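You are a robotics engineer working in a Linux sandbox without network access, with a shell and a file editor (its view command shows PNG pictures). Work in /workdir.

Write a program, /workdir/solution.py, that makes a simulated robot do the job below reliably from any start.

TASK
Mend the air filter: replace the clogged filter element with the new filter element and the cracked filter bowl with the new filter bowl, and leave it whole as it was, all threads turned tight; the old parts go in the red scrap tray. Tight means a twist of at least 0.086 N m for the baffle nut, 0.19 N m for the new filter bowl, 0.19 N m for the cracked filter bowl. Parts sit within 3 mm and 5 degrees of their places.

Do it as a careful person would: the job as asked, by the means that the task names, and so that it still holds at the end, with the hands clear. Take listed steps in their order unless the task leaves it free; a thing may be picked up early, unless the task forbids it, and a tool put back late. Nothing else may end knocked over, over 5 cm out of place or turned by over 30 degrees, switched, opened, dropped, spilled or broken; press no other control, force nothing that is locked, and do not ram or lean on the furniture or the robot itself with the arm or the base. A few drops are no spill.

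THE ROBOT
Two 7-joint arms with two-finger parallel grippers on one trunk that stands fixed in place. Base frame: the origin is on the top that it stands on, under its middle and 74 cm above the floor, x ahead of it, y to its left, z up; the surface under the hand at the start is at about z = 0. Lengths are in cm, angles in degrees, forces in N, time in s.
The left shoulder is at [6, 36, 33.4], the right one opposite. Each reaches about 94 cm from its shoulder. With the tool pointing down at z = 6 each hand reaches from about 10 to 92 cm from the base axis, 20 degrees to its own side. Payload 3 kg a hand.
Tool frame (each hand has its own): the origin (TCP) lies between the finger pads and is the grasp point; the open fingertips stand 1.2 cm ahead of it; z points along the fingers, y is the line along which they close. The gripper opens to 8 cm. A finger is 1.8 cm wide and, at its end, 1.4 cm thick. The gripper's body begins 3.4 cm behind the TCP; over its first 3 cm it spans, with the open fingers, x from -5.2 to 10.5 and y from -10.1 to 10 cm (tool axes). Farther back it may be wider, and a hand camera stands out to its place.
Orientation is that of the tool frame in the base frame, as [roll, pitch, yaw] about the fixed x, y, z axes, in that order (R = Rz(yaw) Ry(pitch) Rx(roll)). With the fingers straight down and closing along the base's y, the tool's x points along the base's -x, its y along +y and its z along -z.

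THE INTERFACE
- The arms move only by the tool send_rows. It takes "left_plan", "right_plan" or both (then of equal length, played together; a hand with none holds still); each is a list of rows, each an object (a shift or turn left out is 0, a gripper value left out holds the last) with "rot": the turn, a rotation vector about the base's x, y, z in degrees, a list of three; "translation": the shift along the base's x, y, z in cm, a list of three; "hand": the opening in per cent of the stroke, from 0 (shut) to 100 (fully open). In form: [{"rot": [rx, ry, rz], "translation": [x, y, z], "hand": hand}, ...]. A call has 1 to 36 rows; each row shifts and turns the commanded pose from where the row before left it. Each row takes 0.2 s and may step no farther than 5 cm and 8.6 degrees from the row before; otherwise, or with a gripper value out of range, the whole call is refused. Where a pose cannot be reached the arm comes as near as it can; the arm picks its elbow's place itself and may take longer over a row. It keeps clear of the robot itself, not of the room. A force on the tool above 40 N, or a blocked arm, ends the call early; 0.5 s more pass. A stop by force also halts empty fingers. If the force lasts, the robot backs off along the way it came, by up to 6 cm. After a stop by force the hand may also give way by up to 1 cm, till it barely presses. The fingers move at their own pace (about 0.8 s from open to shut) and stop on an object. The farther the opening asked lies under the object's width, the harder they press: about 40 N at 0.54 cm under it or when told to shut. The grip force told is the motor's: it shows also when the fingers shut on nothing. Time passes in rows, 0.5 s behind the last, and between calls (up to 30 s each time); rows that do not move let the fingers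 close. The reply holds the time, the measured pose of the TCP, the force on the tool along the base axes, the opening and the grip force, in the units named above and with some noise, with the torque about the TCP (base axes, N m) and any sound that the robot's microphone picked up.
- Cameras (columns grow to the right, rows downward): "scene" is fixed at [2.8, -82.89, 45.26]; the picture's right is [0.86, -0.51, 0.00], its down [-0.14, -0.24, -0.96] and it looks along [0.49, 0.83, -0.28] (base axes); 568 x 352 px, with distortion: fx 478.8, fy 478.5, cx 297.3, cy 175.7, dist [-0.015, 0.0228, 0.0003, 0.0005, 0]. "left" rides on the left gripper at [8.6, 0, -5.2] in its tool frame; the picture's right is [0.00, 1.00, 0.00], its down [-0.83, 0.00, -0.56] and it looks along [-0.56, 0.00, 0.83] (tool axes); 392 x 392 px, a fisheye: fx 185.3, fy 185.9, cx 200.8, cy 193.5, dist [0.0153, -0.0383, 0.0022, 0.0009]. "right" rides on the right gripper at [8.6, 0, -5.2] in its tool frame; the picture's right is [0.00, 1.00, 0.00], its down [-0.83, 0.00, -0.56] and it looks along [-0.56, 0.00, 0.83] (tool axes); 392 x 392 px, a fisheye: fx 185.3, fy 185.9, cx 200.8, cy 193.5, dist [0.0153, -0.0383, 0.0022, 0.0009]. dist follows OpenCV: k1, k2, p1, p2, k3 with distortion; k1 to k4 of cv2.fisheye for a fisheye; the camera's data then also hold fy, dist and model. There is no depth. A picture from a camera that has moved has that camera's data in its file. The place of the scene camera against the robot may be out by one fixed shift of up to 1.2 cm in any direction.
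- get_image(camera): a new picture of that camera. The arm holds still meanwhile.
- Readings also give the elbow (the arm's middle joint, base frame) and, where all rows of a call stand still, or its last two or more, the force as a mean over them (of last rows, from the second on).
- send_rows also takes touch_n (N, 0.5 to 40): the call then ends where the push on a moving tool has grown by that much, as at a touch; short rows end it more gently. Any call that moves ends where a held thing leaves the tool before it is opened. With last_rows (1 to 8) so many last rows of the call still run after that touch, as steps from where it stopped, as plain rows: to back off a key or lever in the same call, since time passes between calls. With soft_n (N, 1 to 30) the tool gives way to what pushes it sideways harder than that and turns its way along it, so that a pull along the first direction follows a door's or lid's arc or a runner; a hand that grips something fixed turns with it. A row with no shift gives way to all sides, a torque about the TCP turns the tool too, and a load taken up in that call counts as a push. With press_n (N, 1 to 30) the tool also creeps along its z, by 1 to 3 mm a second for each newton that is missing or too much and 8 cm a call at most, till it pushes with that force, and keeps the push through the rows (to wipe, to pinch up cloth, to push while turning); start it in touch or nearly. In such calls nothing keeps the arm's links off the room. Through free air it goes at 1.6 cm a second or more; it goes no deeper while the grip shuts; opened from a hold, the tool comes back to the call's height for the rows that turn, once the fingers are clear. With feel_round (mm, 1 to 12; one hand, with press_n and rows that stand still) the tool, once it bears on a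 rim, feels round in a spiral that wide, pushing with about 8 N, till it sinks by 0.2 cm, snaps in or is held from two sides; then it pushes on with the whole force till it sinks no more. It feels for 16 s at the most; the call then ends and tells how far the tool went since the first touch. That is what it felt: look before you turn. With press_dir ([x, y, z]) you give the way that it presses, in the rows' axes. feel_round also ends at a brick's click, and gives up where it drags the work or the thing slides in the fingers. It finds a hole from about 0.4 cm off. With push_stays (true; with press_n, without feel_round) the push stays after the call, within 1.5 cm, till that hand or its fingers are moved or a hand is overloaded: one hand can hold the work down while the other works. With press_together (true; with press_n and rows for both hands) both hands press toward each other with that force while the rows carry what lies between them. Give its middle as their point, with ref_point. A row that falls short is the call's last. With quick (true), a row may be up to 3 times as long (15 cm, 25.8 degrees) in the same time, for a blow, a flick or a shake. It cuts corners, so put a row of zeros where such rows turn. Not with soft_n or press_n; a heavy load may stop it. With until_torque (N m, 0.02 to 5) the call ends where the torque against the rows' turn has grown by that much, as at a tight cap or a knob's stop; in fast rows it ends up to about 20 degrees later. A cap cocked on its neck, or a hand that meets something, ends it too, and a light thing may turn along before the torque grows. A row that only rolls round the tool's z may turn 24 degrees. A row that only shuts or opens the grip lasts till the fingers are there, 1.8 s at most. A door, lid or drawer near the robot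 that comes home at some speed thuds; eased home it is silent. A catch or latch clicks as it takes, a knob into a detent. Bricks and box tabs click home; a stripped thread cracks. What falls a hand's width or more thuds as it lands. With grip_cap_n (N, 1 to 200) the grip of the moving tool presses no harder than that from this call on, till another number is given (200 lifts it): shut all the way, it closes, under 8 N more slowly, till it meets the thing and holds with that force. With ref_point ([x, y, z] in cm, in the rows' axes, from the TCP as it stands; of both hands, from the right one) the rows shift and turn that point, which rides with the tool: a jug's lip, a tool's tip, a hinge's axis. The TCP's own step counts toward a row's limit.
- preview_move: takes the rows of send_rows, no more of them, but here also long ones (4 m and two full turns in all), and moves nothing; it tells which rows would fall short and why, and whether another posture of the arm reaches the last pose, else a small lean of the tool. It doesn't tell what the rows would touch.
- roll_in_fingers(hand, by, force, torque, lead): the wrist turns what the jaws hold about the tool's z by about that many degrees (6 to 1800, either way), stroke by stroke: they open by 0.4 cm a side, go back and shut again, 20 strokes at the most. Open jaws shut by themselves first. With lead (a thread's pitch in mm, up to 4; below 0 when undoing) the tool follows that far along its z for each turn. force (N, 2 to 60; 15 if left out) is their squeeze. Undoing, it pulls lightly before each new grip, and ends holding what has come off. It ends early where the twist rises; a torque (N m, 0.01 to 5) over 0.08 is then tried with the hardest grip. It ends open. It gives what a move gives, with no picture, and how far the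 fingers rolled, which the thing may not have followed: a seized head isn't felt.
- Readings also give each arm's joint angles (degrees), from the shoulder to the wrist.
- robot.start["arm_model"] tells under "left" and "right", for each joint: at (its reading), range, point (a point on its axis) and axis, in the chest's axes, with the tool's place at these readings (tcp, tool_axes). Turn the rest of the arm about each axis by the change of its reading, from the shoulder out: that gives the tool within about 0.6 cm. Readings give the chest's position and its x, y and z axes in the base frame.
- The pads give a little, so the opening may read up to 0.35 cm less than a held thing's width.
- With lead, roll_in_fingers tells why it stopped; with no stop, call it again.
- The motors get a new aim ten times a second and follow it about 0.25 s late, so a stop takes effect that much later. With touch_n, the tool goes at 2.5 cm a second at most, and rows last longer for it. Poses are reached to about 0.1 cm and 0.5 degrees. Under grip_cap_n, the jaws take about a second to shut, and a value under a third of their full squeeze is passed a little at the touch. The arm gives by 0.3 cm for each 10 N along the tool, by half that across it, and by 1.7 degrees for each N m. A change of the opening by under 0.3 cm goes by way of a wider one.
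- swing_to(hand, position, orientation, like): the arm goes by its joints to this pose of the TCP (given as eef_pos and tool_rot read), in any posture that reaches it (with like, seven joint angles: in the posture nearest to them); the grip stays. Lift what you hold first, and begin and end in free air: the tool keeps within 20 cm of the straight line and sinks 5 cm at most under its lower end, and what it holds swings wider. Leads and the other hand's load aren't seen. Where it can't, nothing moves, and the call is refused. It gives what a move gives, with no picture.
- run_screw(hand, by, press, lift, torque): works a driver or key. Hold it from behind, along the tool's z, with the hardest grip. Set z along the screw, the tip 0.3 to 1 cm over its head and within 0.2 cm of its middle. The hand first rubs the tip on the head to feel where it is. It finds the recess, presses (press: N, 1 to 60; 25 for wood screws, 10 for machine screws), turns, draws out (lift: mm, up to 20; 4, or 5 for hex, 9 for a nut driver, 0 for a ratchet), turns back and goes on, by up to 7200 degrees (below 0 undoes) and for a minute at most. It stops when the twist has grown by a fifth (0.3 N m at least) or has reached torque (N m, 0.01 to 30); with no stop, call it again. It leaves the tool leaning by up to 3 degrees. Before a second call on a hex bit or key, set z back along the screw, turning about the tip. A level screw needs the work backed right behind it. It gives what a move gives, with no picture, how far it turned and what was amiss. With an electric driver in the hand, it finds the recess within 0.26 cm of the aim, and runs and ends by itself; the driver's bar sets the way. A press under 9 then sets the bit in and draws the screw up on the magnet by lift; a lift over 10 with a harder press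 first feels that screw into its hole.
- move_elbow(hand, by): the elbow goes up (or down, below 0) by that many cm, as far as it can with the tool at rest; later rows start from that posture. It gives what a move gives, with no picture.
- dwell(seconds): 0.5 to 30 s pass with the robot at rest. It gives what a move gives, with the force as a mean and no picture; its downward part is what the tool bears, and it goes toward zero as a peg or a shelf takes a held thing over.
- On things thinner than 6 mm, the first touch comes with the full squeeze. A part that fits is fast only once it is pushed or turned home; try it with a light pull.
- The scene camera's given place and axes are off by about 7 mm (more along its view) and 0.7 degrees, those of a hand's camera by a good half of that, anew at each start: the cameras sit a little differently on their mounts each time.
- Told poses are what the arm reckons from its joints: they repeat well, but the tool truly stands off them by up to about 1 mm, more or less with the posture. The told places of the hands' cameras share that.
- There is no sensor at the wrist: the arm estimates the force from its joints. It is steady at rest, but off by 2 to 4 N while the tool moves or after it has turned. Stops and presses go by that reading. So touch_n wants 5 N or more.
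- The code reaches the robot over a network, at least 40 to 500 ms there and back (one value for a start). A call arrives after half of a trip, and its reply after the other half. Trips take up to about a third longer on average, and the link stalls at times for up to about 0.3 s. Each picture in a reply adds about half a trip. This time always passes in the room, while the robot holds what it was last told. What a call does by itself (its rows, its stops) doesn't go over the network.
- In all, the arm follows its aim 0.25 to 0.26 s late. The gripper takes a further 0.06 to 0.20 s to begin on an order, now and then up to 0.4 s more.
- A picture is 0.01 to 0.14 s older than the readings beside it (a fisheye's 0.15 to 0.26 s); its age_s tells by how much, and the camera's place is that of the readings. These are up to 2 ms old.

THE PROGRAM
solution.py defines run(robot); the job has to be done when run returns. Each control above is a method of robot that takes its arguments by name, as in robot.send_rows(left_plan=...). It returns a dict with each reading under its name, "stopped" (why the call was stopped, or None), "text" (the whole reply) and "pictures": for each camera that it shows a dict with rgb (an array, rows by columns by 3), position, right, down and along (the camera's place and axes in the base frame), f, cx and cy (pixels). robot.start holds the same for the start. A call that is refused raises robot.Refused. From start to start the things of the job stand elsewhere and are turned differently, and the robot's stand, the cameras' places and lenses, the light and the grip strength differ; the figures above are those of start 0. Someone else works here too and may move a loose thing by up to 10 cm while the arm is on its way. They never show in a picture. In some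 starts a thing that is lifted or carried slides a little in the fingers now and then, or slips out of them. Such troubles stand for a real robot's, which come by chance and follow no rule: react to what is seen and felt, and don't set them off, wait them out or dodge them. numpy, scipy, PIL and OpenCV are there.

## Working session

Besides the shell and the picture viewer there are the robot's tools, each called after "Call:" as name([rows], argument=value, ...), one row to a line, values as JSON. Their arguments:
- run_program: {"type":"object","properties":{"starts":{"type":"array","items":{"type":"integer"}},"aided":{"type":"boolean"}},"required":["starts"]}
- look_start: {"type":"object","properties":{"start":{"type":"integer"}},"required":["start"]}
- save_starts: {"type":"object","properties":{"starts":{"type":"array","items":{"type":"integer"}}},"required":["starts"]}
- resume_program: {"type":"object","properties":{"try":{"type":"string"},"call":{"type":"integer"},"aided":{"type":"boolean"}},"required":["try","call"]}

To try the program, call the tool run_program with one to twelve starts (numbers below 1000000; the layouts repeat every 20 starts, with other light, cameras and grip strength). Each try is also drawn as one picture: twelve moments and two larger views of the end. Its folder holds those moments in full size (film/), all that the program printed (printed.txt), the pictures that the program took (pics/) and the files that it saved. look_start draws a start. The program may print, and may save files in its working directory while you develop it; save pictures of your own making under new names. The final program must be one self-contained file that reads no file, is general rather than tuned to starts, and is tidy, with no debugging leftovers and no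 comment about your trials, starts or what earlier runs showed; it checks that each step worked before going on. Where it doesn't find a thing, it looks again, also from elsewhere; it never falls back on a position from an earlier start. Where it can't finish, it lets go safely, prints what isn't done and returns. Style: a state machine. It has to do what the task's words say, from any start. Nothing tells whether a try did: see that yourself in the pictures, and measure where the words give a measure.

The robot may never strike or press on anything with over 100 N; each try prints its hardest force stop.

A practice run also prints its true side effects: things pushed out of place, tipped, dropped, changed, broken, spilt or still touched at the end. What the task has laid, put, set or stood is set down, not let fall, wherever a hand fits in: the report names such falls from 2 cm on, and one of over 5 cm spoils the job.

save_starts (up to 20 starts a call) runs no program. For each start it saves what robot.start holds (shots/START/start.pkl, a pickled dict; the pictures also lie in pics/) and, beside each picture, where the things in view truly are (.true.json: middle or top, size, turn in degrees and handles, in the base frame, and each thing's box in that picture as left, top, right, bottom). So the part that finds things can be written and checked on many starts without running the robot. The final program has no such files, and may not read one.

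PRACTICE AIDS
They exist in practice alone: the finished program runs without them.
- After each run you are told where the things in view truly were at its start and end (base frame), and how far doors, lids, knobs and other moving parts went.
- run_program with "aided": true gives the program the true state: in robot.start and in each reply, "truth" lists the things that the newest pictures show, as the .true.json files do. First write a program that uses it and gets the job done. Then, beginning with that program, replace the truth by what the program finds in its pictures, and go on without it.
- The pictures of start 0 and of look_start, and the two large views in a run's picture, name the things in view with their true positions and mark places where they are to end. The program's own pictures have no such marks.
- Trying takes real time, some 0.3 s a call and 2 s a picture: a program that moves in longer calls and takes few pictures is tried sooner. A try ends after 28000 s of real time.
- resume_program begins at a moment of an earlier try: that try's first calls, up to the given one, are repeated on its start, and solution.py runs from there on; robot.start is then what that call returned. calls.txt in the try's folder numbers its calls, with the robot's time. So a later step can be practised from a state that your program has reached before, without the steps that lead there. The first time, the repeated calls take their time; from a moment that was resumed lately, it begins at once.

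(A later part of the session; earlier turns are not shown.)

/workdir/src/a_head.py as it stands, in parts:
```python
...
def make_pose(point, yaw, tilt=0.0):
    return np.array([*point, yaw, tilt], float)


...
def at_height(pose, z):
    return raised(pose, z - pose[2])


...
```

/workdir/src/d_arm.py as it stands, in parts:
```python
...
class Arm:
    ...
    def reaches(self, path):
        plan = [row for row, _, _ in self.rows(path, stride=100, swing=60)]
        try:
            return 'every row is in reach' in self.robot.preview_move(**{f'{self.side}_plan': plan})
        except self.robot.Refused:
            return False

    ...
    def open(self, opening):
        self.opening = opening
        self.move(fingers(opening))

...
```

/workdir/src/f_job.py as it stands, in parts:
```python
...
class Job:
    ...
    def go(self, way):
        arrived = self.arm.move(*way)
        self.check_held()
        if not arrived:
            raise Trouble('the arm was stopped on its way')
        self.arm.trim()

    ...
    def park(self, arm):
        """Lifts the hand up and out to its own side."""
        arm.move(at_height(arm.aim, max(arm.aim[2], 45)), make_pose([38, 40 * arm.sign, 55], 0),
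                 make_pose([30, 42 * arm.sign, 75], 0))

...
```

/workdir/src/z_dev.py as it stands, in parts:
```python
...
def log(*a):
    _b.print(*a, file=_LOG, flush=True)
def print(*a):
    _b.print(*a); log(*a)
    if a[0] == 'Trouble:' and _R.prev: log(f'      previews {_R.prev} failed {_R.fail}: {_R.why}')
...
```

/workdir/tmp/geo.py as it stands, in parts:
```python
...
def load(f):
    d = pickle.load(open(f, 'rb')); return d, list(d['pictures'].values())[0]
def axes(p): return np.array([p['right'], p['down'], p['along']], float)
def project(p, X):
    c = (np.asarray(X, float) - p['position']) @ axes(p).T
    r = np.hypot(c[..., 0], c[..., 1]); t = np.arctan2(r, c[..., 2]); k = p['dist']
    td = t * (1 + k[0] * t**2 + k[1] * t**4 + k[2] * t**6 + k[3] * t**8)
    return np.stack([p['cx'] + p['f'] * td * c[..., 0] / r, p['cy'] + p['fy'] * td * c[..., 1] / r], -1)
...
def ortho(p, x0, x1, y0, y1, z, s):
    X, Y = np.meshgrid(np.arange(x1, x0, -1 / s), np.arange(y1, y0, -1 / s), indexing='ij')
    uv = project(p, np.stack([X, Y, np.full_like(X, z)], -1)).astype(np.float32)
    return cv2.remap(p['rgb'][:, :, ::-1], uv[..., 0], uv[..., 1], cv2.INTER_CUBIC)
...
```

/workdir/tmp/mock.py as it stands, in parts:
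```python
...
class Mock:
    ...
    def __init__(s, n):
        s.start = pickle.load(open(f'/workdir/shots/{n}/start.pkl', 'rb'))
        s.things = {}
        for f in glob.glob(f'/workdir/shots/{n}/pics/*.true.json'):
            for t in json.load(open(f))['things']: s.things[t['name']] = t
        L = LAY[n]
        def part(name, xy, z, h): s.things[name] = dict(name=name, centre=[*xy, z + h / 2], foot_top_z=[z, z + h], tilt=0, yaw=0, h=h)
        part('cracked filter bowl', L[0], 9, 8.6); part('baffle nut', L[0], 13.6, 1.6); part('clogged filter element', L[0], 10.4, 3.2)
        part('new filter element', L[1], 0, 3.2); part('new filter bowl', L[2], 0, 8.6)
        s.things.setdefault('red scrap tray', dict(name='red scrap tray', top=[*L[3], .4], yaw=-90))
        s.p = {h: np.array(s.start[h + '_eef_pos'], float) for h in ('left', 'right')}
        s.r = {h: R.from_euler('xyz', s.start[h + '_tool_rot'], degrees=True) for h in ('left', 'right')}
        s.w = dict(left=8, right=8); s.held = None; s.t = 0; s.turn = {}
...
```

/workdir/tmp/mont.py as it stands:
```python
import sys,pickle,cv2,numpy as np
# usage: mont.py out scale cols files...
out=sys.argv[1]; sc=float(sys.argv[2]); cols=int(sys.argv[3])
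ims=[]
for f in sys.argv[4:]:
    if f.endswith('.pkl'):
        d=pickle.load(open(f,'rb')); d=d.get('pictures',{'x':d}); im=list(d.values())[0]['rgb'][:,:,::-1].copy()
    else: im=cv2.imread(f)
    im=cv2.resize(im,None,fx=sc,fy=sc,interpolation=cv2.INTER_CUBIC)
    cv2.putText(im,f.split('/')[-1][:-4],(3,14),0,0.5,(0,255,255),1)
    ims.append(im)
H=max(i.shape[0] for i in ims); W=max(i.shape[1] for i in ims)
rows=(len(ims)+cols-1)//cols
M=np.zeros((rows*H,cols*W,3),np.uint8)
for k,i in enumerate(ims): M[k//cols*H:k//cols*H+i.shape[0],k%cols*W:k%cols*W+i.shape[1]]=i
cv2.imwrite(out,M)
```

View /workdir/tmp/a.png

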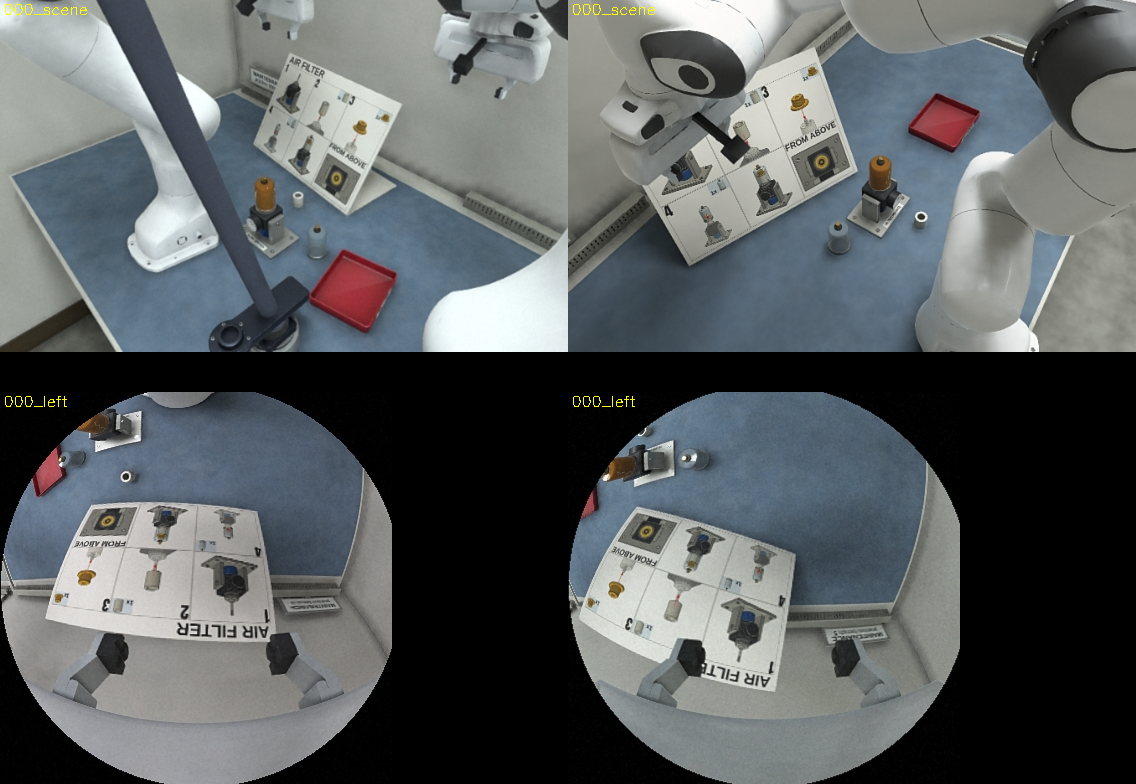

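```bash
cd /workdir; cat > tmp/fk.py <<'E'
import pickle,numpy as np
from scipy.spatial.transform import Rotation as R
from scipy.optimize import least_squares
s=pickle.load(open('/workdir/shots/4/start.pkl','rb'))
def fk(side,q):
    m=s['arm_model'][side]; P=np.array(m['point'],float); A=np.array(m['axis'],float); t=np.array(m['tcp'],float); T=np.array(m['tool_axes'],float)
    for i in range(7):
        r=R.from_rotvec(A[i]*(q[i]-m['at'][i]),degrees=True); o=P[i].copy()
        P[i:]=r.apply(P[i:]-o)+o; A[i:]=r.apply(A[i:]); t=r.apply(t-o)+o; T=r.apply(T)
    return t+[0,0,33.4],T,P+[0,0,33.4]
if __name__=='__main__':
  np.set_printoptions(precision=1,suppress=True)
  for side,sg in (('left',1),('right',-1)):
   for pos in ([30,42,75],[36,46,70],[40,46,65]):
    for q1 in (54,0):
        def res(x):
            t,T,_=fk(side,[q1*sg,*x]); return np.r_[t-np.array(pos)*[1,sg,1],20*(T-np.diag([-1,1,-1])).ravel()]
        r=least_squares(res,[-10,(-q1-14)*sg,80,0,110,0]); print(side,pos,q1*sg,r.x,round(r.cost,3),fk(side,[q1*sg,*r.x])[2][3])
E
python3 tmp/fk.py
```

```text
left [30, 42, 75] 54 [-38.5 -24.   78.2 -21.2 135.8  19.3] 0.0 [ 0.6 49.1 62.8]
left [30, 42, 75] 0 [-30.   -6.2  80.2  -4.  129.6  -7.9] 0.0 [-2.7 36.9 64.9]
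left [36, 46, 70] 54 [-40.2 -31.9  86.9 -25.  126.   13.2] 0.0 [ 0.7 50.7 62.1]
left [36, 46, 70] 0 [-28.  -10.2  88.9  -5.4 118.6 -11.6] 0.0 [-1.6 37.5 65.1]
left [40, 46, 65] 54 [-41.2 -35.8  95.8 -25.6 117.1  13.2] 0.0 [ 0.6 51.6 61.6]
left [40, 46, 65] 0 [-27.5 -10.2  97.7  -5.  109.4 -10.7] 0.0 [-1.4 37.5 65.2]
right [30, 42, 75] -54 [-32.7  16.5  79.6  11.8 131.3 -32.2] 0.0 [  1.8 -26.2  64.3]
right [30, 42, 75] 0 [-30.   -6.2  80.2  -4.  129.7  -7.9] 0.0 [ -2.7 -36.9  64.9]
right [36, 46, 70] -54 [-30.1  19.   88.6  10.8 119.7 -32. ] 0.0 [  2.8 -27.1  64.7]
right [36, 46, 70] 0 [-28.  -10.2  88.9  -5.4 118.6 -11.6] 0.0 [ -1.6 -37.5  65.1]
right [40, 46, 65] -54 [-30.5  22.4  97.3  12.  110.8 -30.1] 0.0 [  3.  -26.5  64.5]
right [40, 46, 65] 0 [-27.5 -10.2  97.7  -5.  109.4 -10.7] 0.0 [ -1.4 -37.5  65.2]
```

```bash
cd /workdir; cat > tmp/m.py <<'E'
import sys; sys.path.insert(0,'tmp')
from geo import *
ims=[]
for n in range(20):
    s=pickle.load(open(f'shots/{n}/start.pkl','rb')); p=s['pictures']['left']
    im=ortho(p,0,90,0,110,0,2)
    for y in (50,60,70,80,90): cv2.line(im,((110-y)*2,170),((110-y)*2,180),(0,255,255),1)
    cv2.putText(im,str(n),(3,14),0,0.5,(0,255,255),1); ims.append(im)
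cv2.imwrite('tmp/a.png',np.vstack([np.hstack(ims[k:k+5]) for k in range(0,20,5)]))
E
python3 tmp/m.py
```

```text
(no output)
```

View /workdir/tmp/a.png

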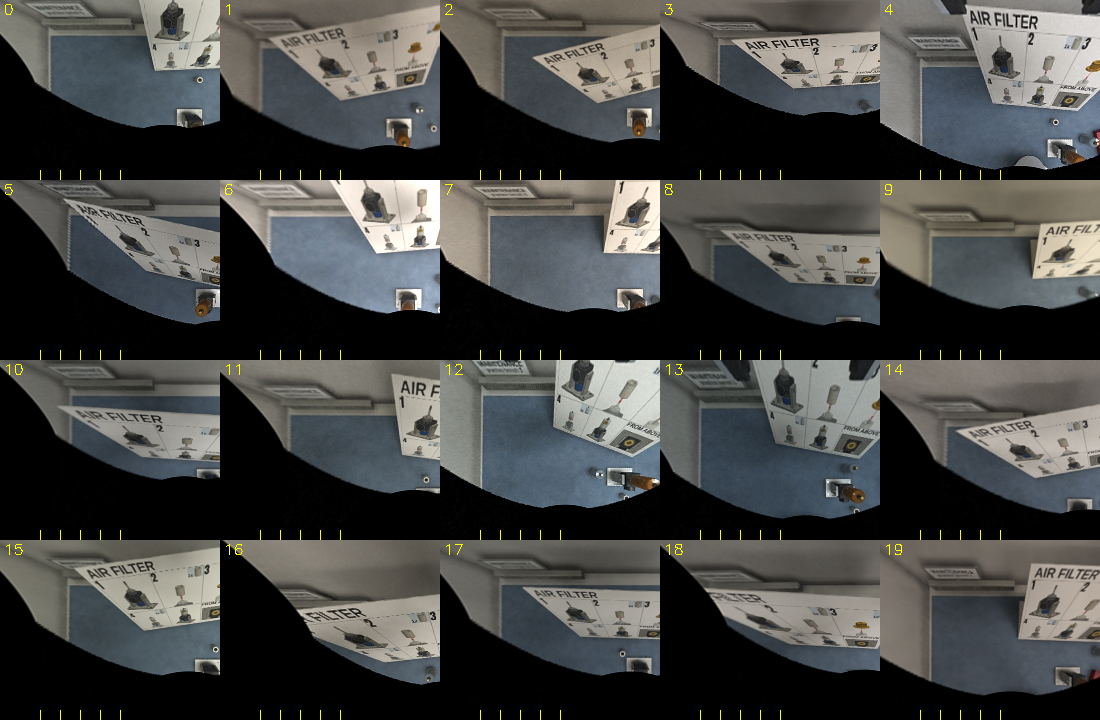

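```bash
cd /workdir; cat src/a_head.py src/b_truth.py src/c_room.py src/d_arm.py src/e_plan.py src/f_job.py > solution.py; cat >> solution.py <<'E'

def run(robot):
    j = Job(robot); a, h = j.worker, j.helper
    j.park(h); j.go([at_height(a.aim, 38)]); j.go([make_pose([27, 0, 36], 0)])
    def sweep():
        for xy in ((17, 21), (12, 24), (14, 27), (18, 30)):
          for z in (22.2, 14.7, 1.7) if xy == (17, 21) else (1.7,):
            out = ''
            for yaw in a.yaws:
                ok = a.reaches([make_pose([27, 0, 26], yaw), make_pose([*xy, max(z, 12)], yaw), make_pose([*xy, z], yaw)])
                out += '+' if ok else '.'
            print(xy, z, out)
    sweep()
    for like in ([54, -38.5, -24, 78.2, -21.2, 135.8, 19.3],):
        r = robot.swing_to(hand='left', position=[30, 42, 75], orientation=[180, 0, 180], like=like)
        print(r['stopped'], r['left_joint angles'], r['left_eef_pos'], r['left_tool_rot'], r['left_elbow'], r['time'])
        sweep()
    r = robot.swing_to(hand='left', position=[30, 42, 75], orientation=[180, 0, 180], like=[0, -30, -6, 80, -4, 130, -8])
    print(r['stopped'], r['left_joint angles'], r['left_eef_pos'], r['left_tool_rot'], r['left_elbow'], r['time'])
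E
```

```text
(no output)
```

Call:
run_program(starts=[4], aided=true)

```text
start 4: the program ran to its end; ended at 111 s after 233 calls; force stops 0; side effects: none; picture: runs/023_start4/film.png
truly, at the start (base frame, cm): new filter element middle [29.9, 24.0, 1.6], turned 100.0 degrees; new filter bowl middle [21.4, 9.2, 4.3], turned 14.0 degrees; cracked filter bowl middle [17.0, 21.0, 13.3], turned -90.0 degrees; red scrap tray top [19.3, -3.4, 0.4], turned 14.0 degrees; leaflet middle [47.0, 32.3, 13.3], turned -95.0 degrees
truly, at the end (base frame, cm): new filter element middle [29.9, 24.0, 1.6], turned 100.0 degrees; new filter bowl middle [21.4, 9.2, 4.3], turned 14.0 degrees; cracked filter bowl middle [17.0, 21.0, 13.3], turned -90.0 degrees; red scrap tray top [19.3, -3.4, 0.4], turned 14.0 degrees; red scrap tray middle [19.3, -3.4, 1.3], turned 14.0 degrees
(17, 21) 22.2 ...++.....++++++...
(17, 21) 14.7 +++++++++++++++++++
(17, 21) 1.7 ..++....+++++++....
(12, 24) 1.7 ...................
(14, 27) 1.7 ...................
(18, 30) 1.7 ...................
None [53.8, -38.6, -23.8, 78.5, -21.4, 135.6, 19.0] [29.99, 42.06, 74.99] [179.9, 0.1, 179.9] [0.5, 49.1, 62.81] 58.5
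(17, 21) 22.2 +++++++++++++++++++
(17, 21) 14.7 +++++++++++++++++++
(17, 21) 1.7 ..++....+++++++....
(12, 24) 1.7 ...................
(14, 27) 1.7 ...................
(18, 30) 1.7 ...................
None [-0.4, -29.9, -6.0, 80.1, -3.8, 129.7, -8.1] [30.02, 41.99, 75.04] [-179.9, 0.0, 179.9] [-2.69, 36.79, 64.91] 110.7
```

```bash
cd /workdir; grep PIC runs/022_start123/log.txt | cut -c1-60 | awk '{printf "%s %s %s %s| ", $3,$4,$5,$NF}'; python3 tmp/mont.py tmp/a.png 1.0 4 runs/022_start123/p00{1,2,3,4,6,7}.pkl runs/022_start123/p0{10,11,15,16,18,19}.pkl
```

```text
p001 survey  survey| p002 survey  survey| p003 survey  survey| p004 look cracked y| p005 look cracked y| p006 calib cracked 13.3]| p007 calib cracked 13.3]| p008 look cracked y| p009 calib cracked 13.3]| p010 held cracked y| p011 put cracked yaw| p012 held cracked ya| p013 look cracked ya| p014 look baffle -90.0| p015 calib baffle -90.0| p016 held baffle t| p017 put baffle til| p018 held baffle ti| p019 look baffle ti| p020 held clogged 12.0| p021 put clogged 6.0]| p022 held clogged 6.0| p023 look clogged 2.0| p024 look cracked ya| p025 between cracked 4.3]| p026 held cracked ya| p027 put cracked ya| p028 held cracked y| p029 look cracked y| p030 look new yaw| p031 between new y| p032 held new yaw| p033 held new ya| p034 held new ya| p035 look new ya| p036 look baffle ti| p037 between baffle 4.0| p038 held baffle ti| p039 held baffle ti| p040 held baffle ti| p041 calib baffle -9.0| p042 look baffle t| p043 look new 154| p044 between new yaw| p045 held new 154| p046 held new -| p047 held new -| p048 calib new yaw| p049 look new 2| p050 survey  survey| 
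```

View /workdir/tmp/a.png

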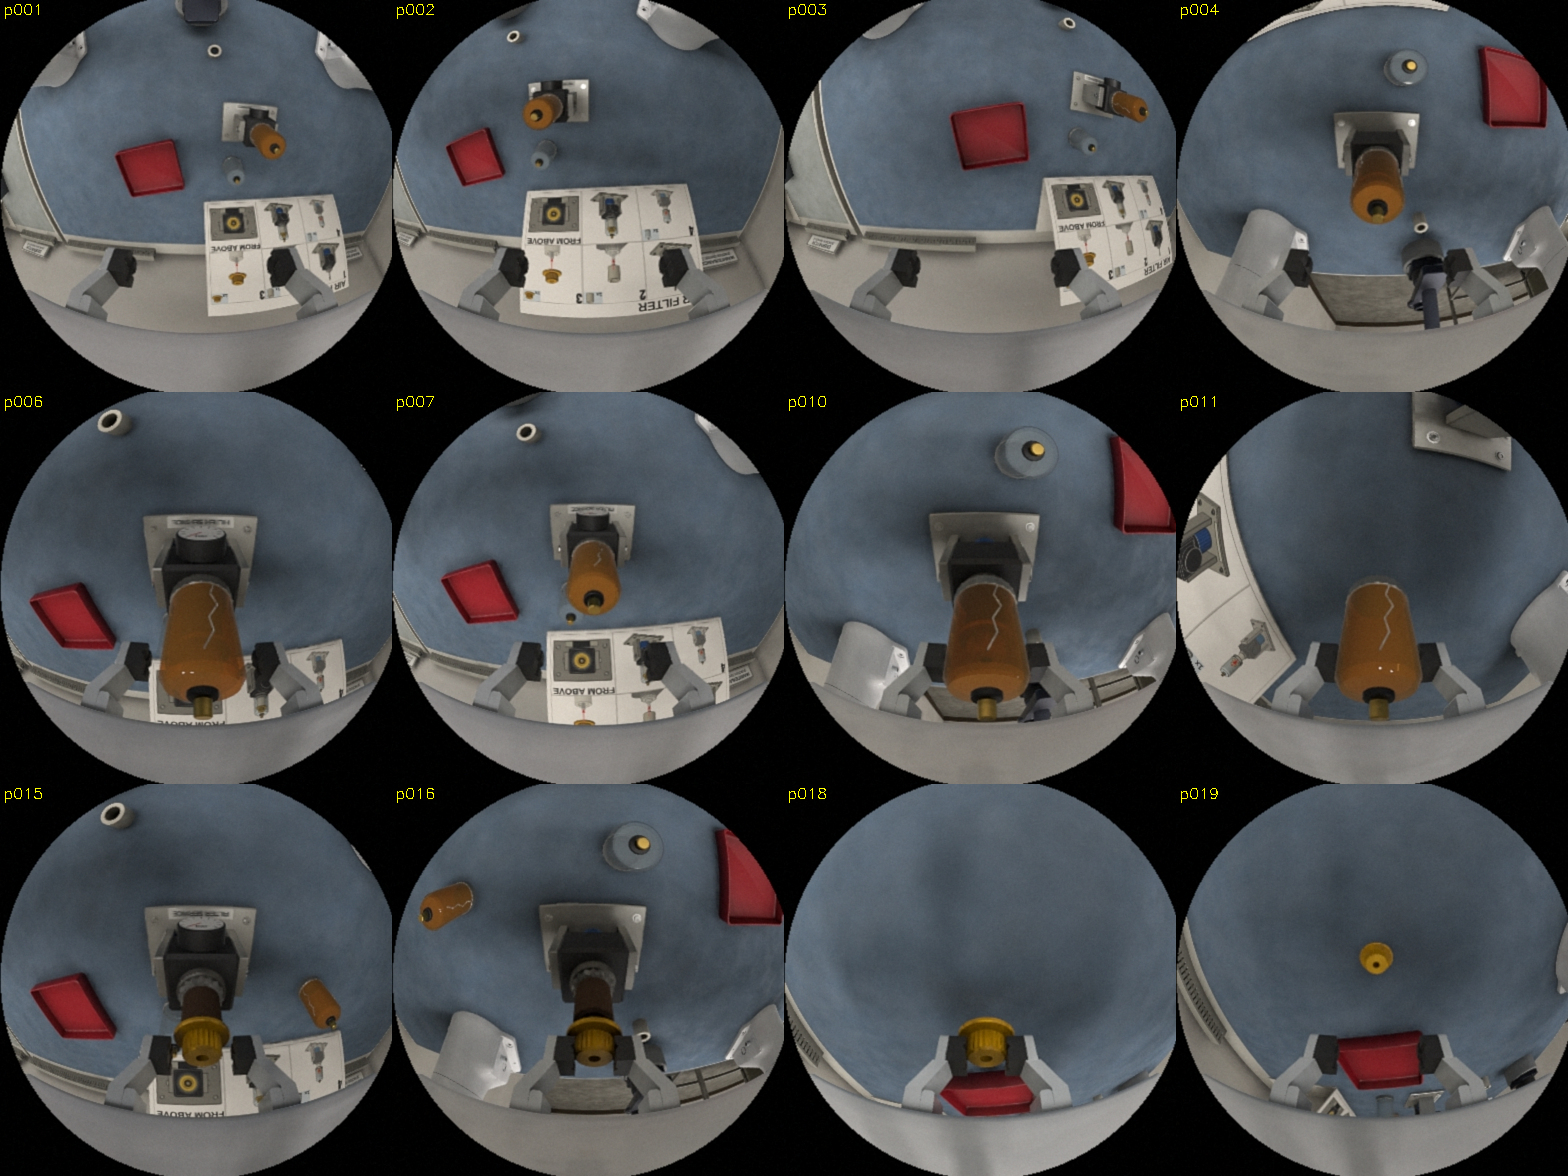

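```bash
cd /workdir; cat > tmp/crop.py <<'E'
import sys; sys.path.insert(0,'/workdir/tmp')
from geo import *
import glob
def crop(d,p,name,half=50,s=2.6):
    t=[t for t in d['truth'] if t['name']==name]
    if not t: return None
    c=project(p,np.array(t[0]['centre'])).round().astype(int)
    im=cv2.getRectSubPix(p['rgb'][:,:,::-1].copy(),(2*half,2*half),(float(c[0]),float(c[1])))
    return cv2.resize(im,(int(2*50*s),)*2,interpolation=cv2.INTER_CUBIC)
def sheet(ims,cols,out='tmp/a.png'):
    while len(ims)%cols: ims.append(ims[0]*0)
    cv2.imwrite(out,np.vstack([np.hstack(ims[k:k+cols]) for k in range(0,len(ims),cols)]))
if __name__=='__main__':
    ims=[]
    for r in ('022_start123','022_start126','021_start119','022_start129'):
        got={}
        for f in sorted(glob.glob(f'runs/{r}/p*.pkl')):
            d,p=load(f); got.setdefault(d['tag'],[]).append((d,p))
        for tag,k,name,half in (('survey',0,'new filter bowl',25),('look new filter bowl',0,'new filter bowl',50),('between new filter bowl',0,'new filter bowl',90),('held new filter bowl',1,'new filter bowl',90),('look new filter element',0,'new filter element',30),('held new filter element',1,'new filter element',55)):
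            d,p=got[tag][k]; ims.append(crop(d,p,name,half))
    sheet(ims,6)
E
python3 tmp/crop.py
```

```text
Traceback (most recent call last):
  File "/workdir/tmp/crop.py", line 20, in <module>
    d,p=got[tag][k]; ims.append(crop(d,p,name,half))
        ~~~^^^^^
KeyError: 'between new filter bowl'
```

View /workdir/tmp/a.png

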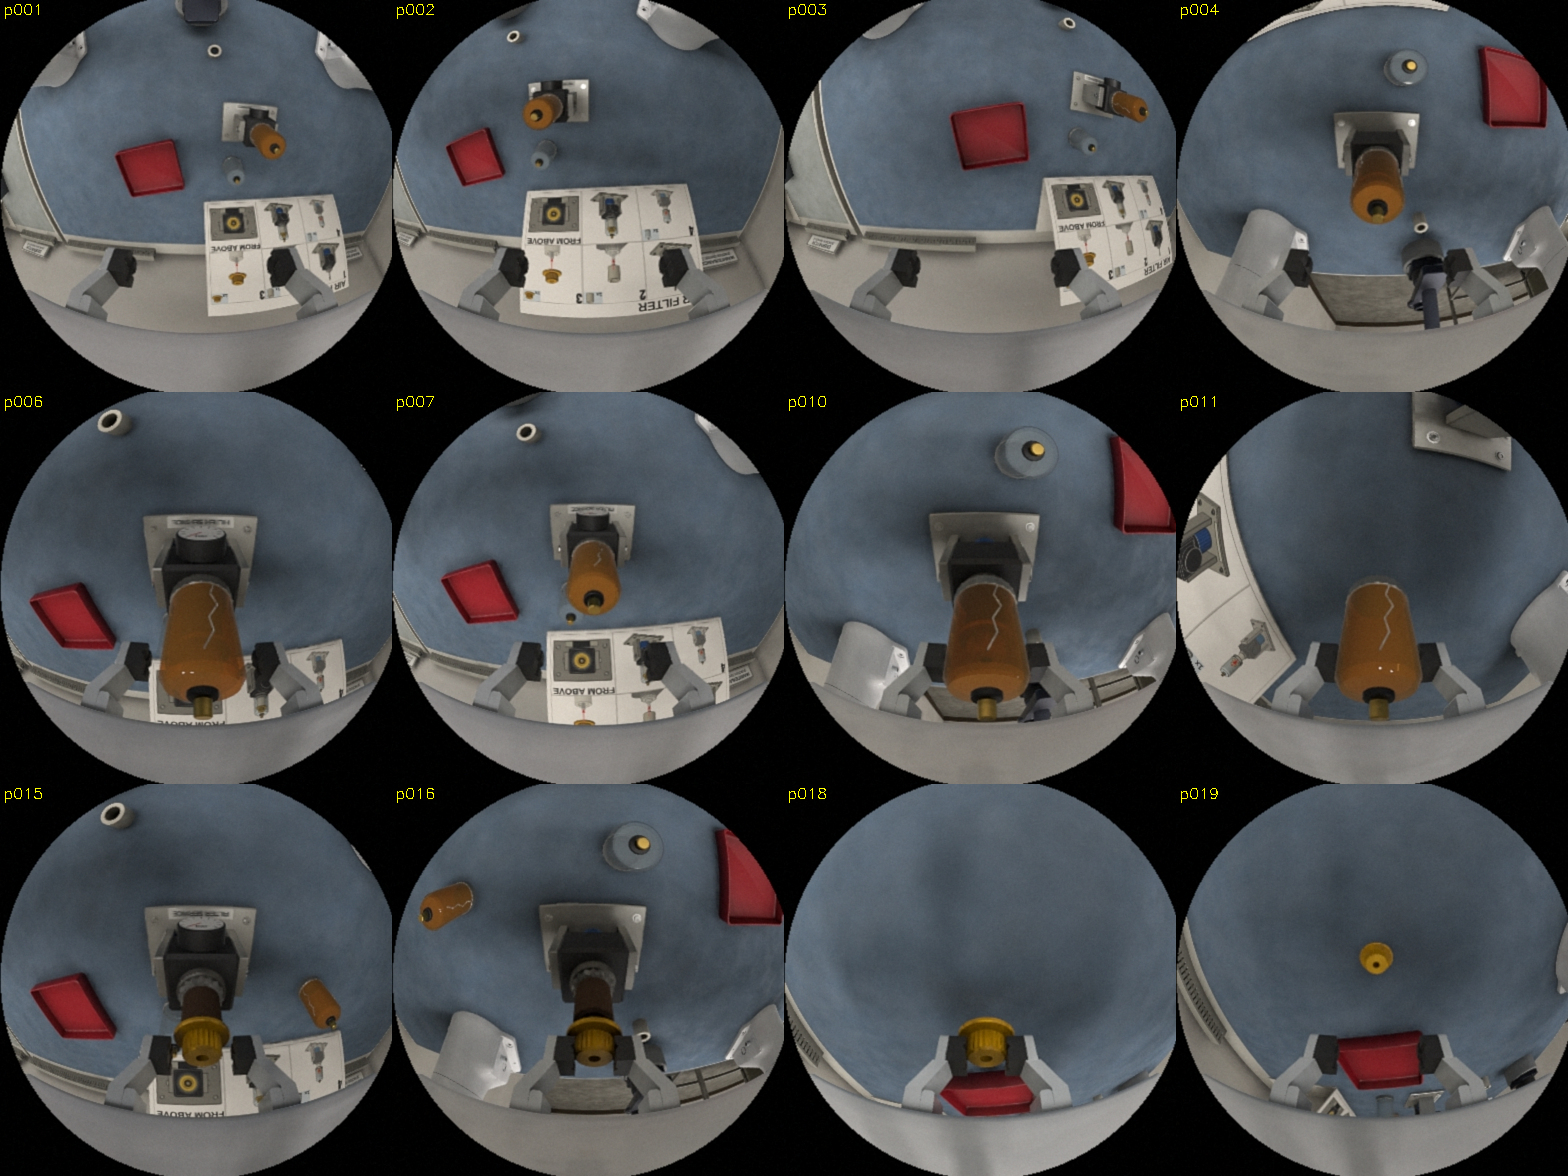

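```bash
cd /workdir; sed -i "s/'021_start119'/'022_start138'/" tmp/crop.py; python3 tmp/crop.py && echo ok
```

```text
ok
```

View /workdir/tmp/a.png

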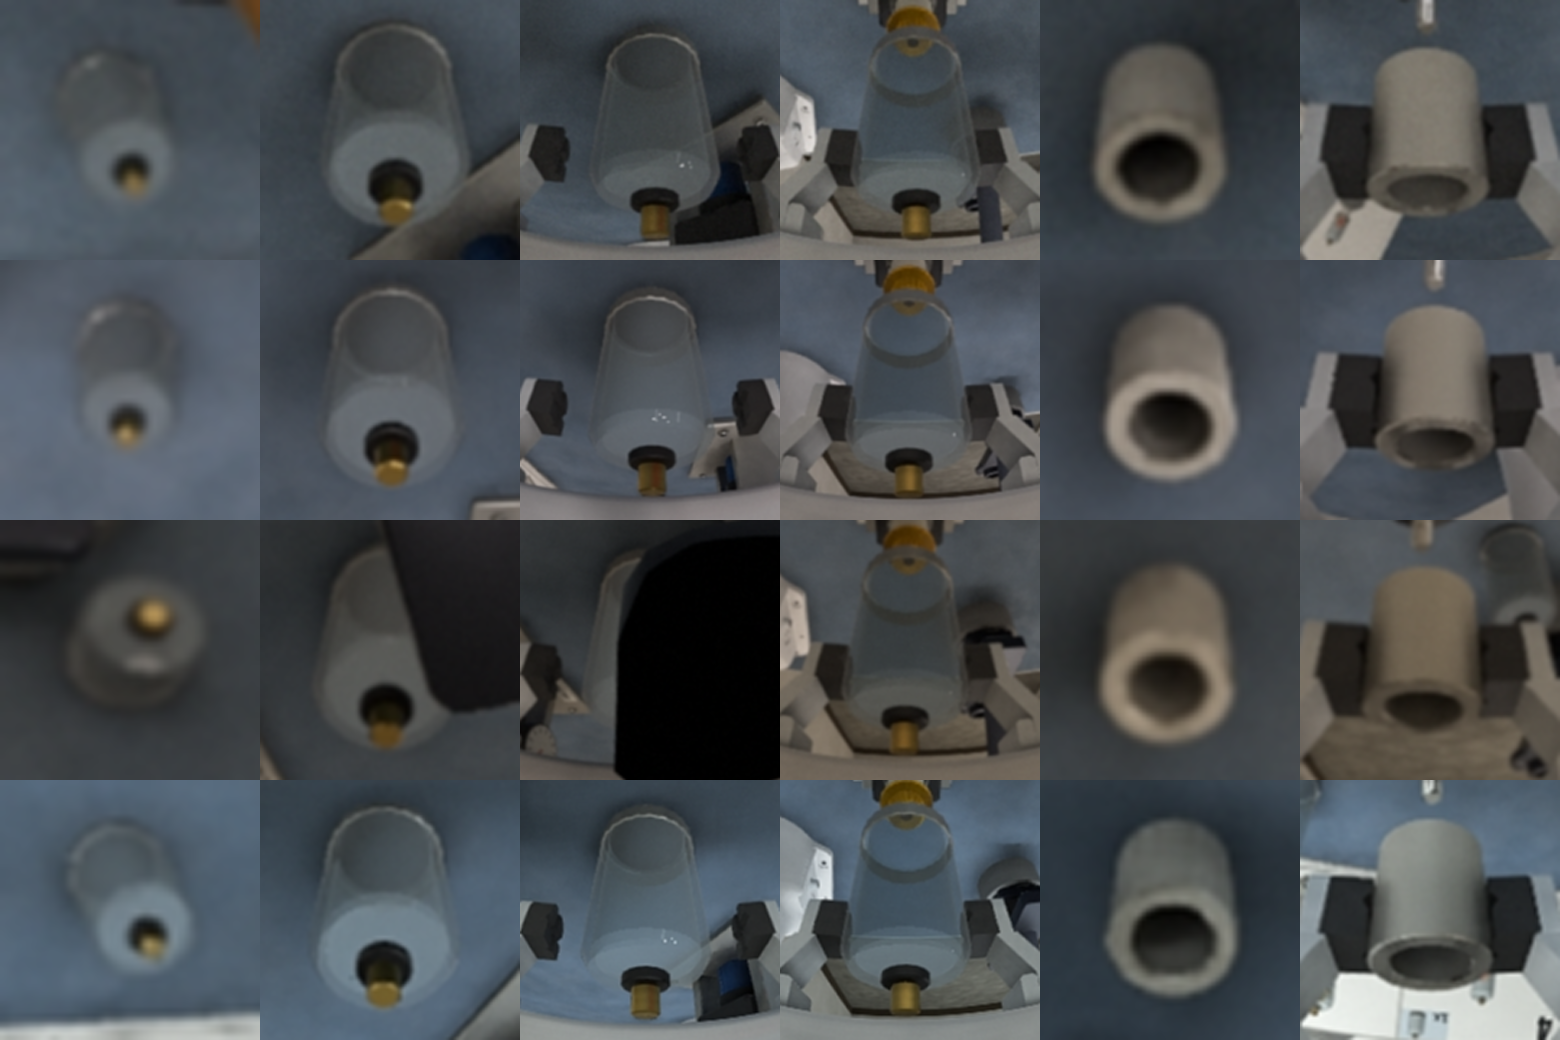

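```bash
cd /workdir; cat > tmp/stats.py <<'E'
import sys; sys.path.insert(0,'/workdir/tmp')
from geo import *
import glob
np.set_printoptions(precision=2,suppress=True,linewidth=200)
def feat(rgb):
    L=np.log(rgb.astype(np.float32)+6)
    return np.stack([L[...,0]-L[...,2],L[...,1]-(L[...,0]+L[...,2])/2,L.mean(-1)],-1)
def samp(p,F,X):
    uv=project(p,X).round().astype(int); ok=(np.hypot(uv[:,0]-p['cx'],uv[:,1]-p['cy'])<185)&(uv[:,1]<240)&(uv[:,1]>=0)&(uv[:,0]<392)
    return F[uv[ok,1],uv[ok,0]]
A=np.linspace(0,6.28,16)[:,None]; ring=np.hstack([np.cos(A),np.sin(A),0*A])
out={}
for r in sorted(glob.glob('runs/02[12]_*')):
    ref=None; acc={}
    for f in sorted(glob.glob(r+'/p0*.pkl')):
        d,p=load(f)
        if d['state']['side']!='right': continue
        F=feat(p['rgb'])
        if ref is None:
            X=np.array([[x,y,0] for x in range(5,45) for y in range(-35,35)]); ref=np.median(samp(p,F,X),0); raw=ref
            body=np.median(F[345:370,150:250].reshape(-1,3),0)-ref
        F=F-ref
        def add(k,X):
            s=samp(p,F,X)
            if len(s)>3: acc.setdefault(k,[]).append(np.median(s,0))
        for t in d['truth']:
            n=t['name']
            if n=='red scrap tray': add('tray',np.array(t.get('top',t.get('centre')))+ring*5); continue
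            if n=='leaflet': continue
            c=np.array([*t['centre'][:2],0]); z0,z1=t['foot_top_z']
            if z0>0.2 and n!='clogged filter element': continue
            to=(p['position']-c)*[1,1,0]; to/=np.linalg.norm(to); side=np.outer(np.linspace(0.3,0.7,6),[0,0,1])
            if n=='new filter element':
                add('el top',c+ring*1.05+[0,0,z1]); add('el side',c+to*1.3+side*3.2); add('el bore',c+ring*.4+[0,0,z1]); add('el near',c+ring*2.6+[0,0,1.5])
            if n=='new filter bowl':
                add('tip',c+ring*.15+[0,0,8.45]); add('nb side',c+to*2.2+side*7); add('nb top',c+ring*1.5+[0,0,7])
            if n=='cracked filter bowl': add('ob side',c+to*2.2+side*7); add('ob top',c+ring*1.5+[0,0,7])
            if n=='baffle nut': add('nut',c+ring*.8+[0,0,1.4])
            if n=='clogged filter element' and z0<1: add('oel',c+ring*1.05+[0,0,z1])
        X=np.array([[x,y,0] for x in range(5,45,2) for y in range(-35,35,2)]); add('mat',X)
    print(r[-3:],raw,'body',body,'paper', '')
    for k,v in acc.items(): out.setdefault(k,[]).extend(v)
for k,v in out.items():
    v=np.array(v); print(k.ljust(8),len(v),*[np.percentile(v[:,i],[3,15,50,85,97]) for i in range(3)])
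E
python3 tmp/stats.py
```

```text
102 [-0.3   0.01  4.58] body [ 0.26 -0.    0.34] paper 
103 [-0.23 -0.    4.47] body [ 0.26 -0.    0.39] paper 
105 [-0.23  0.03  4.59] body [ 0.26 -0.01  0.41] paper 
108 [-0.24  0.01  4.6 ] body [ 0.25 -0.01  0.41] paper 
111 [-0.22  0.01  4.59] body [ 0.23 -0.01  0.39] paper 
112 [-0.25  0.01  4.56] body [0.27 0.   0.21] paper 
114 [-0.2   0.03  4.55] body [ 0.24 -0.01  0.42] paper 
115 [-0.29  0.01  4.4 ] body [ 0.27 -0.    0.49] paper 
116 [-0.22  0.02  4.57] body [ 0.23 -0.01  0.5 ] paper 
117 [-0.28  0.02  4.33] body [ 0.26 -0.01  0.38] paper 
118 [-0.25  0.01  4.57] body [ 0.25 -0.    0.34] paper 
119 [-0.19  0.02  4.6 ] body [ 0.25 -0.    0.41] paper 
120 [-0.25 -0.    4.65] body [0.27 0.   0.24] paper 
123 [-0.22  0.01  4.56] body [ 0.26 -0.01  0.39] paper 
124 [-0.18  0.01  4.58] body [ 0.25 -0.01  0.44] paper 
126 [-0.21 -0.01  4.64] body [ 0.27 -0.    0.25] paper 
128 [-0.19  0.03  4.46] body [ 0.25 -0.    0.29] paper 
129 [-0.33  0.02  4.72] body [ 0.25 -0.    0.22] paper 
131 [-0.3   0.01  4.8 ] body [ 0.25 -0.01  0.55] paper 
133 [-0.25  0.02  4.68] body [ 0.26 -0.    0.26] paper 
134 [-0.16  0.01  4.77] body [ 0.24 -0.01  0.31] paper 
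136 [-0.26  0.    4.62] body [ 0.23 -0.    0.27] paper 
137 [-0.33  0.01  4.58] body [ 0.26 -0.    0.34] paper 
138 [-0.09  0.01  4.27] body [ 0.24 -0.    0.47] paper 
el top   352 [0.18 0.28 0.33 0.36 1.26] [0.   0.01 0.01 0.02 0.13] [-0.58 -0.2   0.25  0.56  0.72]
el side  360 [0.1  0.26 0.32 0.35 1.37] [-0.    0.01  0.02  0.03  0.14] [-0.85 -0.5  -0.21  0.1   0.41]
el bore  342 [0.21 0.34 0.39 0.48 1.32] [0.   0.02 0.03 0.05 0.12] [-1.42 -1.18 -0.73 -0.09  0.38]
el near  414 [-0.02 -0.01  0.02  0.06  1.12] [-0.01 -0.    0.    0.01  0.08] [-0.78 -0.46 -0.22 -0.04  0.08]
tip      278 [0.07 0.34 0.79 1.01 1.11] [0.   0.03 0.13 0.2  0.24] [-0.66 -0.31 -0.02  0.26  0.68]
nb side  436 [0.07 0.09 0.13 0.18 1.45] [-0.    0.01  0.01  0.02  0.18] [-0.61 -0.45 -0.3  -0.15 -0.02]
nb top   326 [0.06 0.09 0.12 0.14 0.2 ] [-0.    0.01  0.01  0.02  0.02] [-0.09  0.05  0.13  0.21  0.3 ]
tray     1159 [0.73 0.82 0.99 1.22 1.31] [-0.65 -0.57 -0.41 -0.3  -0.21] [-0.85 -0.62 -0.4  -0.15  0.02]
mat      906 [-0.01 -0.    0.01  0.02  0.03] [-0.01 -0.    0.    0.    0.01] [-0.43 -0.25 -0.11 -0.    0.07]
nut      130 [0.7  1.45 1.8  2.03 2.39] [0.11 0.34 0.51 0.6  0.72] [-1.02 -0.42 -0.09  0.13  0.27]
oel      167 [0.6  0.65 0.69 0.84 0.99] [-0.28 -0.16 -0.05 -0.02 -0.01] [-1.31 -0.87 -0.64 -0.4  -0.25]
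ob side  55 [0.48 0.89 1.29 1.38 1.41] [0.02 0.06 0.13 0.16 0.17] [-0.69 -0.58 -0.45 -0.3  -0.04]
ob top   31 [0.92 1.25 1.39 1.44 1.48] [0.06 0.12 0.16 0.18 0.18] [-0.46 -0.43 -0.34 -0.23 -0.16]
```

```bash
cd /workdir; cat > tmp/m.py <<'E'
import sys; sys.path.insert(0,'/workdir/tmp')
from geo import *
from crop import sheet
def feat(rgb):
    L=np.log(cv2.GaussianBlur(rgb.astype(np.float32),(0,0),0.6)+6)
    return np.stack([L[...,0]-L[...,2],L[...,1]-(L[...,0]+L[...,2])/2,L.mean(-1)],-1)
ims=[]
for r,ref,ks in (('022_start138',-.09,(1,2,7)),('022_start123',-.22,(43,30,47)),('021_start117',-.28,(1,3,20))):
    for k in ks:
        d,p=load(f'runs/{r}/p{k:03d}.pkl'); u=feat(p['rgb'])[...,0]-ref
        ims.append(cv2.applyColorMap(np.clip((u+.1)/.7*255,0,255).astype(np.uint8),cv2.COLORMAP_TURBO)[:340])
sheet(ims,3)
E
python3 tmp/m.py
```

```text
(no output)
```

View /workdir/tmp/a.png

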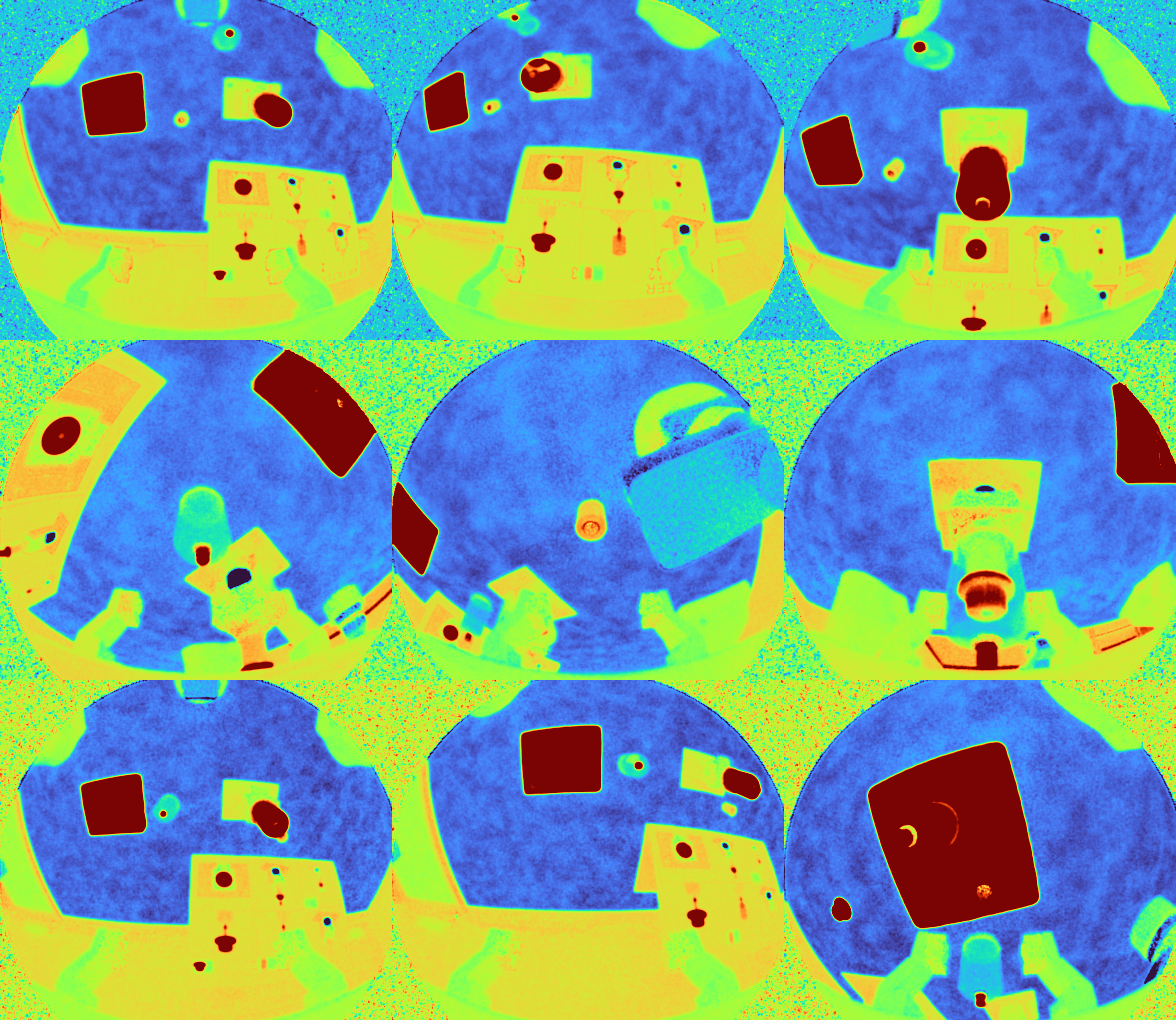

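```bash
cd /workdir; cat > tmp/core.py <<'E'
import numpy as np, cv2, pickle, glob
from dataclasses import dataclass
from scipy.optimize import minimize, least_squares
from scipy.spatial.transform import Rotation
UP=np.array([0,0,1.])
np.set_printoptions(precision=2,suppress=True,linewidth=200)
T=dict(MAT=((-1,.16),(-1,1),.16),PALE=((.16,.6),(-.15,.15),.16),CLEAR=((.06,.27),(-.15,.15),.07),BRASS=((.52,1.6),(-.03,.4),.25),
 AMBER=((.62,2.0),(-.12,.32),.4),YELLOW=((.7,4),(.2,2),.3),BROWN=((.42,1.0),(-.24,.08),.2),RED=((.45,3),(-2,-.14),.2))
class Picture:
    def __init__(s,shot,offset=np.zeros(3)):
        s.shot=shot
        s.axes=np.array([shot['right'],shot['down'],shot['along']],float)
        s.place=np.array(shot['position'])+offset@s.axes
        s.focal=np.array([shot['f'],shot['fy']]); s.centre=np.array([shot['cx'],shot['cy']]); s.dist=np.array(shot['dist'],float)
        h,w=shot['rgb'].shape[:2]
        px=np.stack(np.meshgrid(np.arange(w),np.arange(h)),-1).astype(float)
        flat=cv2.fisheye.undistortPoints((px-s.centre)/s.focal .reshape(1,1,2) if 0 else ((px-s.centre)/s.focal).reshape(-1,1,2),np.eye(3),s.dist).reshape(h,w,2)
        r=np.dstack([flat,np.ones((h,w))]); s.local=r/np.linalg.norm(r,axis=2,keepdims=True); s.rays=s.local@s.axes
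        disc=np.linalg.norm(px-[w/2,h/2],axis=2)<w/2-6
        s.valid=disc&(flat[...,1]<0.85)
        tint=np.log(cv2.GaussianBlur(shot['rgb'].astype(np.float32),(0,0),.6)+6)@np.array([[1,-.5],[0,1],[-1,-.5]])
        mat=np.median(tint[disc&(flat[...,1]>1.1)],0)-[.25,0]
        like=s.valid&(np.abs(tint-mat).max(2)<.1)
        if like.sum()>2000: mat=np.median(tint[like],0)
        s.tint=tint-mat
    def share(s,t):
        (a,b),(c,d),soft=T[t]; u,v=s.tint[...,0],s.tint[...,1]
        return np.clip(.5+np.min([u-a,b-u,2*(v-c),2*(d-v)],0)/soft,0,1)*s.valid
    def project(s,X):
        c=(X-s.place)@s.axes.T; r=np.hypot(c[...,0],c[...,1]); t=np.arctan2(r,c[...,2])
        return s.centre+s.focal*c[...,:2]*(t*np.polyval([*s.dist[::-1],1],t*t)/(r+1e-9))[...,None]
def cover(o,rays,axis,sections,px):
    oh=o@axis; dh=rays@axis; op=o-oh*axis; dd=np.maximum(1-dh*dh,1e-9); b=rays@op; t=-b/dd
    g=9e9
    for r,h0,h1 in sections:
        e0,e1=(h0-oh)/dh,(h1-oh)/dh; tt=np.clip(t,np.minimum(e0,e1),np.maximum(e0,e1))
        g=np.minimum(g,(np.sqrt(np.maximum(op@op+2*tt*b+tt*tt*dd,0))-r)/(np.abs(tt)*px))
    return .5-.5*np.tanh(g)
def load(f):
    d=pickle.load(open(f,'rb')); return d,list(d['pictures'].values())[0]
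E
cat > tmp/m.py <<'E'
import sys; sys.path.insert(0,'/workdir/tmp')
from core import *
from crop import sheet
d,p=load('runs/022_start123/p007.pkl'); print({k:v for k,v in p.items() if k!='rgb'}); print([t for t in d['truth'] if 'bowl' in t['name']])
SK={'cracked filter bowl':[('AMBER',((2.2,0,7),))],'new filter bowl':[('CLEAR',((2.2,0,7),)),('BRASS',((.35,7.6,8.6),))],'baffle nut':[('YELLOW',((1.65,0,.3),(1.08,.3,1.6)))],'new filter element':[('PALE',((1.3,0,3.2),))],'clogged filter element':[('BROWN',((1.3,0,3.2),))]}
ims=[]
for k,n,half in ((7,'cracked filter bowl',55),(6,'cracked filter bowl',85),(29,'cracked filter bowl',55),(14,'baffle nut',30),(15,'baffle nut',40),(36,'baffle nut',25),(30,'new filter element',30),(31,'new filter element',50),(23,'clogged filter element',30),(43,'new filter bowl',55),(44,'new filter bowl',85),(48,'new filter bowl',85)):
    d,p=load(f'runs/022_start123/p{k:03d}.pkl'); P=Picture(p); t=[t for t in d['truth'] if t['name']==n][0]
    foot=np.array([*t['centre'][:2],t['foot_top_z'][0]]); c=P.project(np.array(t['centre']))
    M=np.zeros((392,392,3),np.float32)
    for i,(col,sec) in enumerate(SK[n]):
        M[...,1-i]=P.share(col)*255; m=cover(P.place-foot,P.rays.reshape(-1,3),UP,sec,1/185).reshape(392,392); M[...,2]+=4*m*(1-m)*255
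    ims.append(cv2.resize(cv2.getRectSubPix(np.clip(M,0,255).astype(np.uint8),(2*half,2*half),tuple(map(float,c))),(260,260),interpolation=cv2.INTER_CUBIC))
sheet(ims,6)
E
python3 tmp/m.py
```

```text
{'position': array([18.39, 10.82, 27.45]), 'right': array([0., 1., 0.]), 'down': array([ 0.83, -0.01,  0.56]), 'along': array([ 0.56,  0.  , -0.83]), 'f': 185.3, 'cx': 200.8, 'cy': 193.5, 'fy': 185.9, 'dist': array([ 0.02, -0.04,  0.  ,  0.  ]), 'model': 'fisheye', 'age_s': 0.168}
[{'name': 'new filter bowl', 'centre': [37.6, 7.8, 4.3], 'size': [4.4, 4.4, 8.6], 'yaw': 154.0, 'tilt': 0, 'foot_top_z': [0.0, 8.6]}, {'name': 'cracked filter bowl', 'centre': [27.0, 11.0, 13.3], 'size': [4.4, 4.4, 8.6], 'yaw': -90.0, 'tilt': 0, 'foot_top_z': [9.0, 17.6]}]
```

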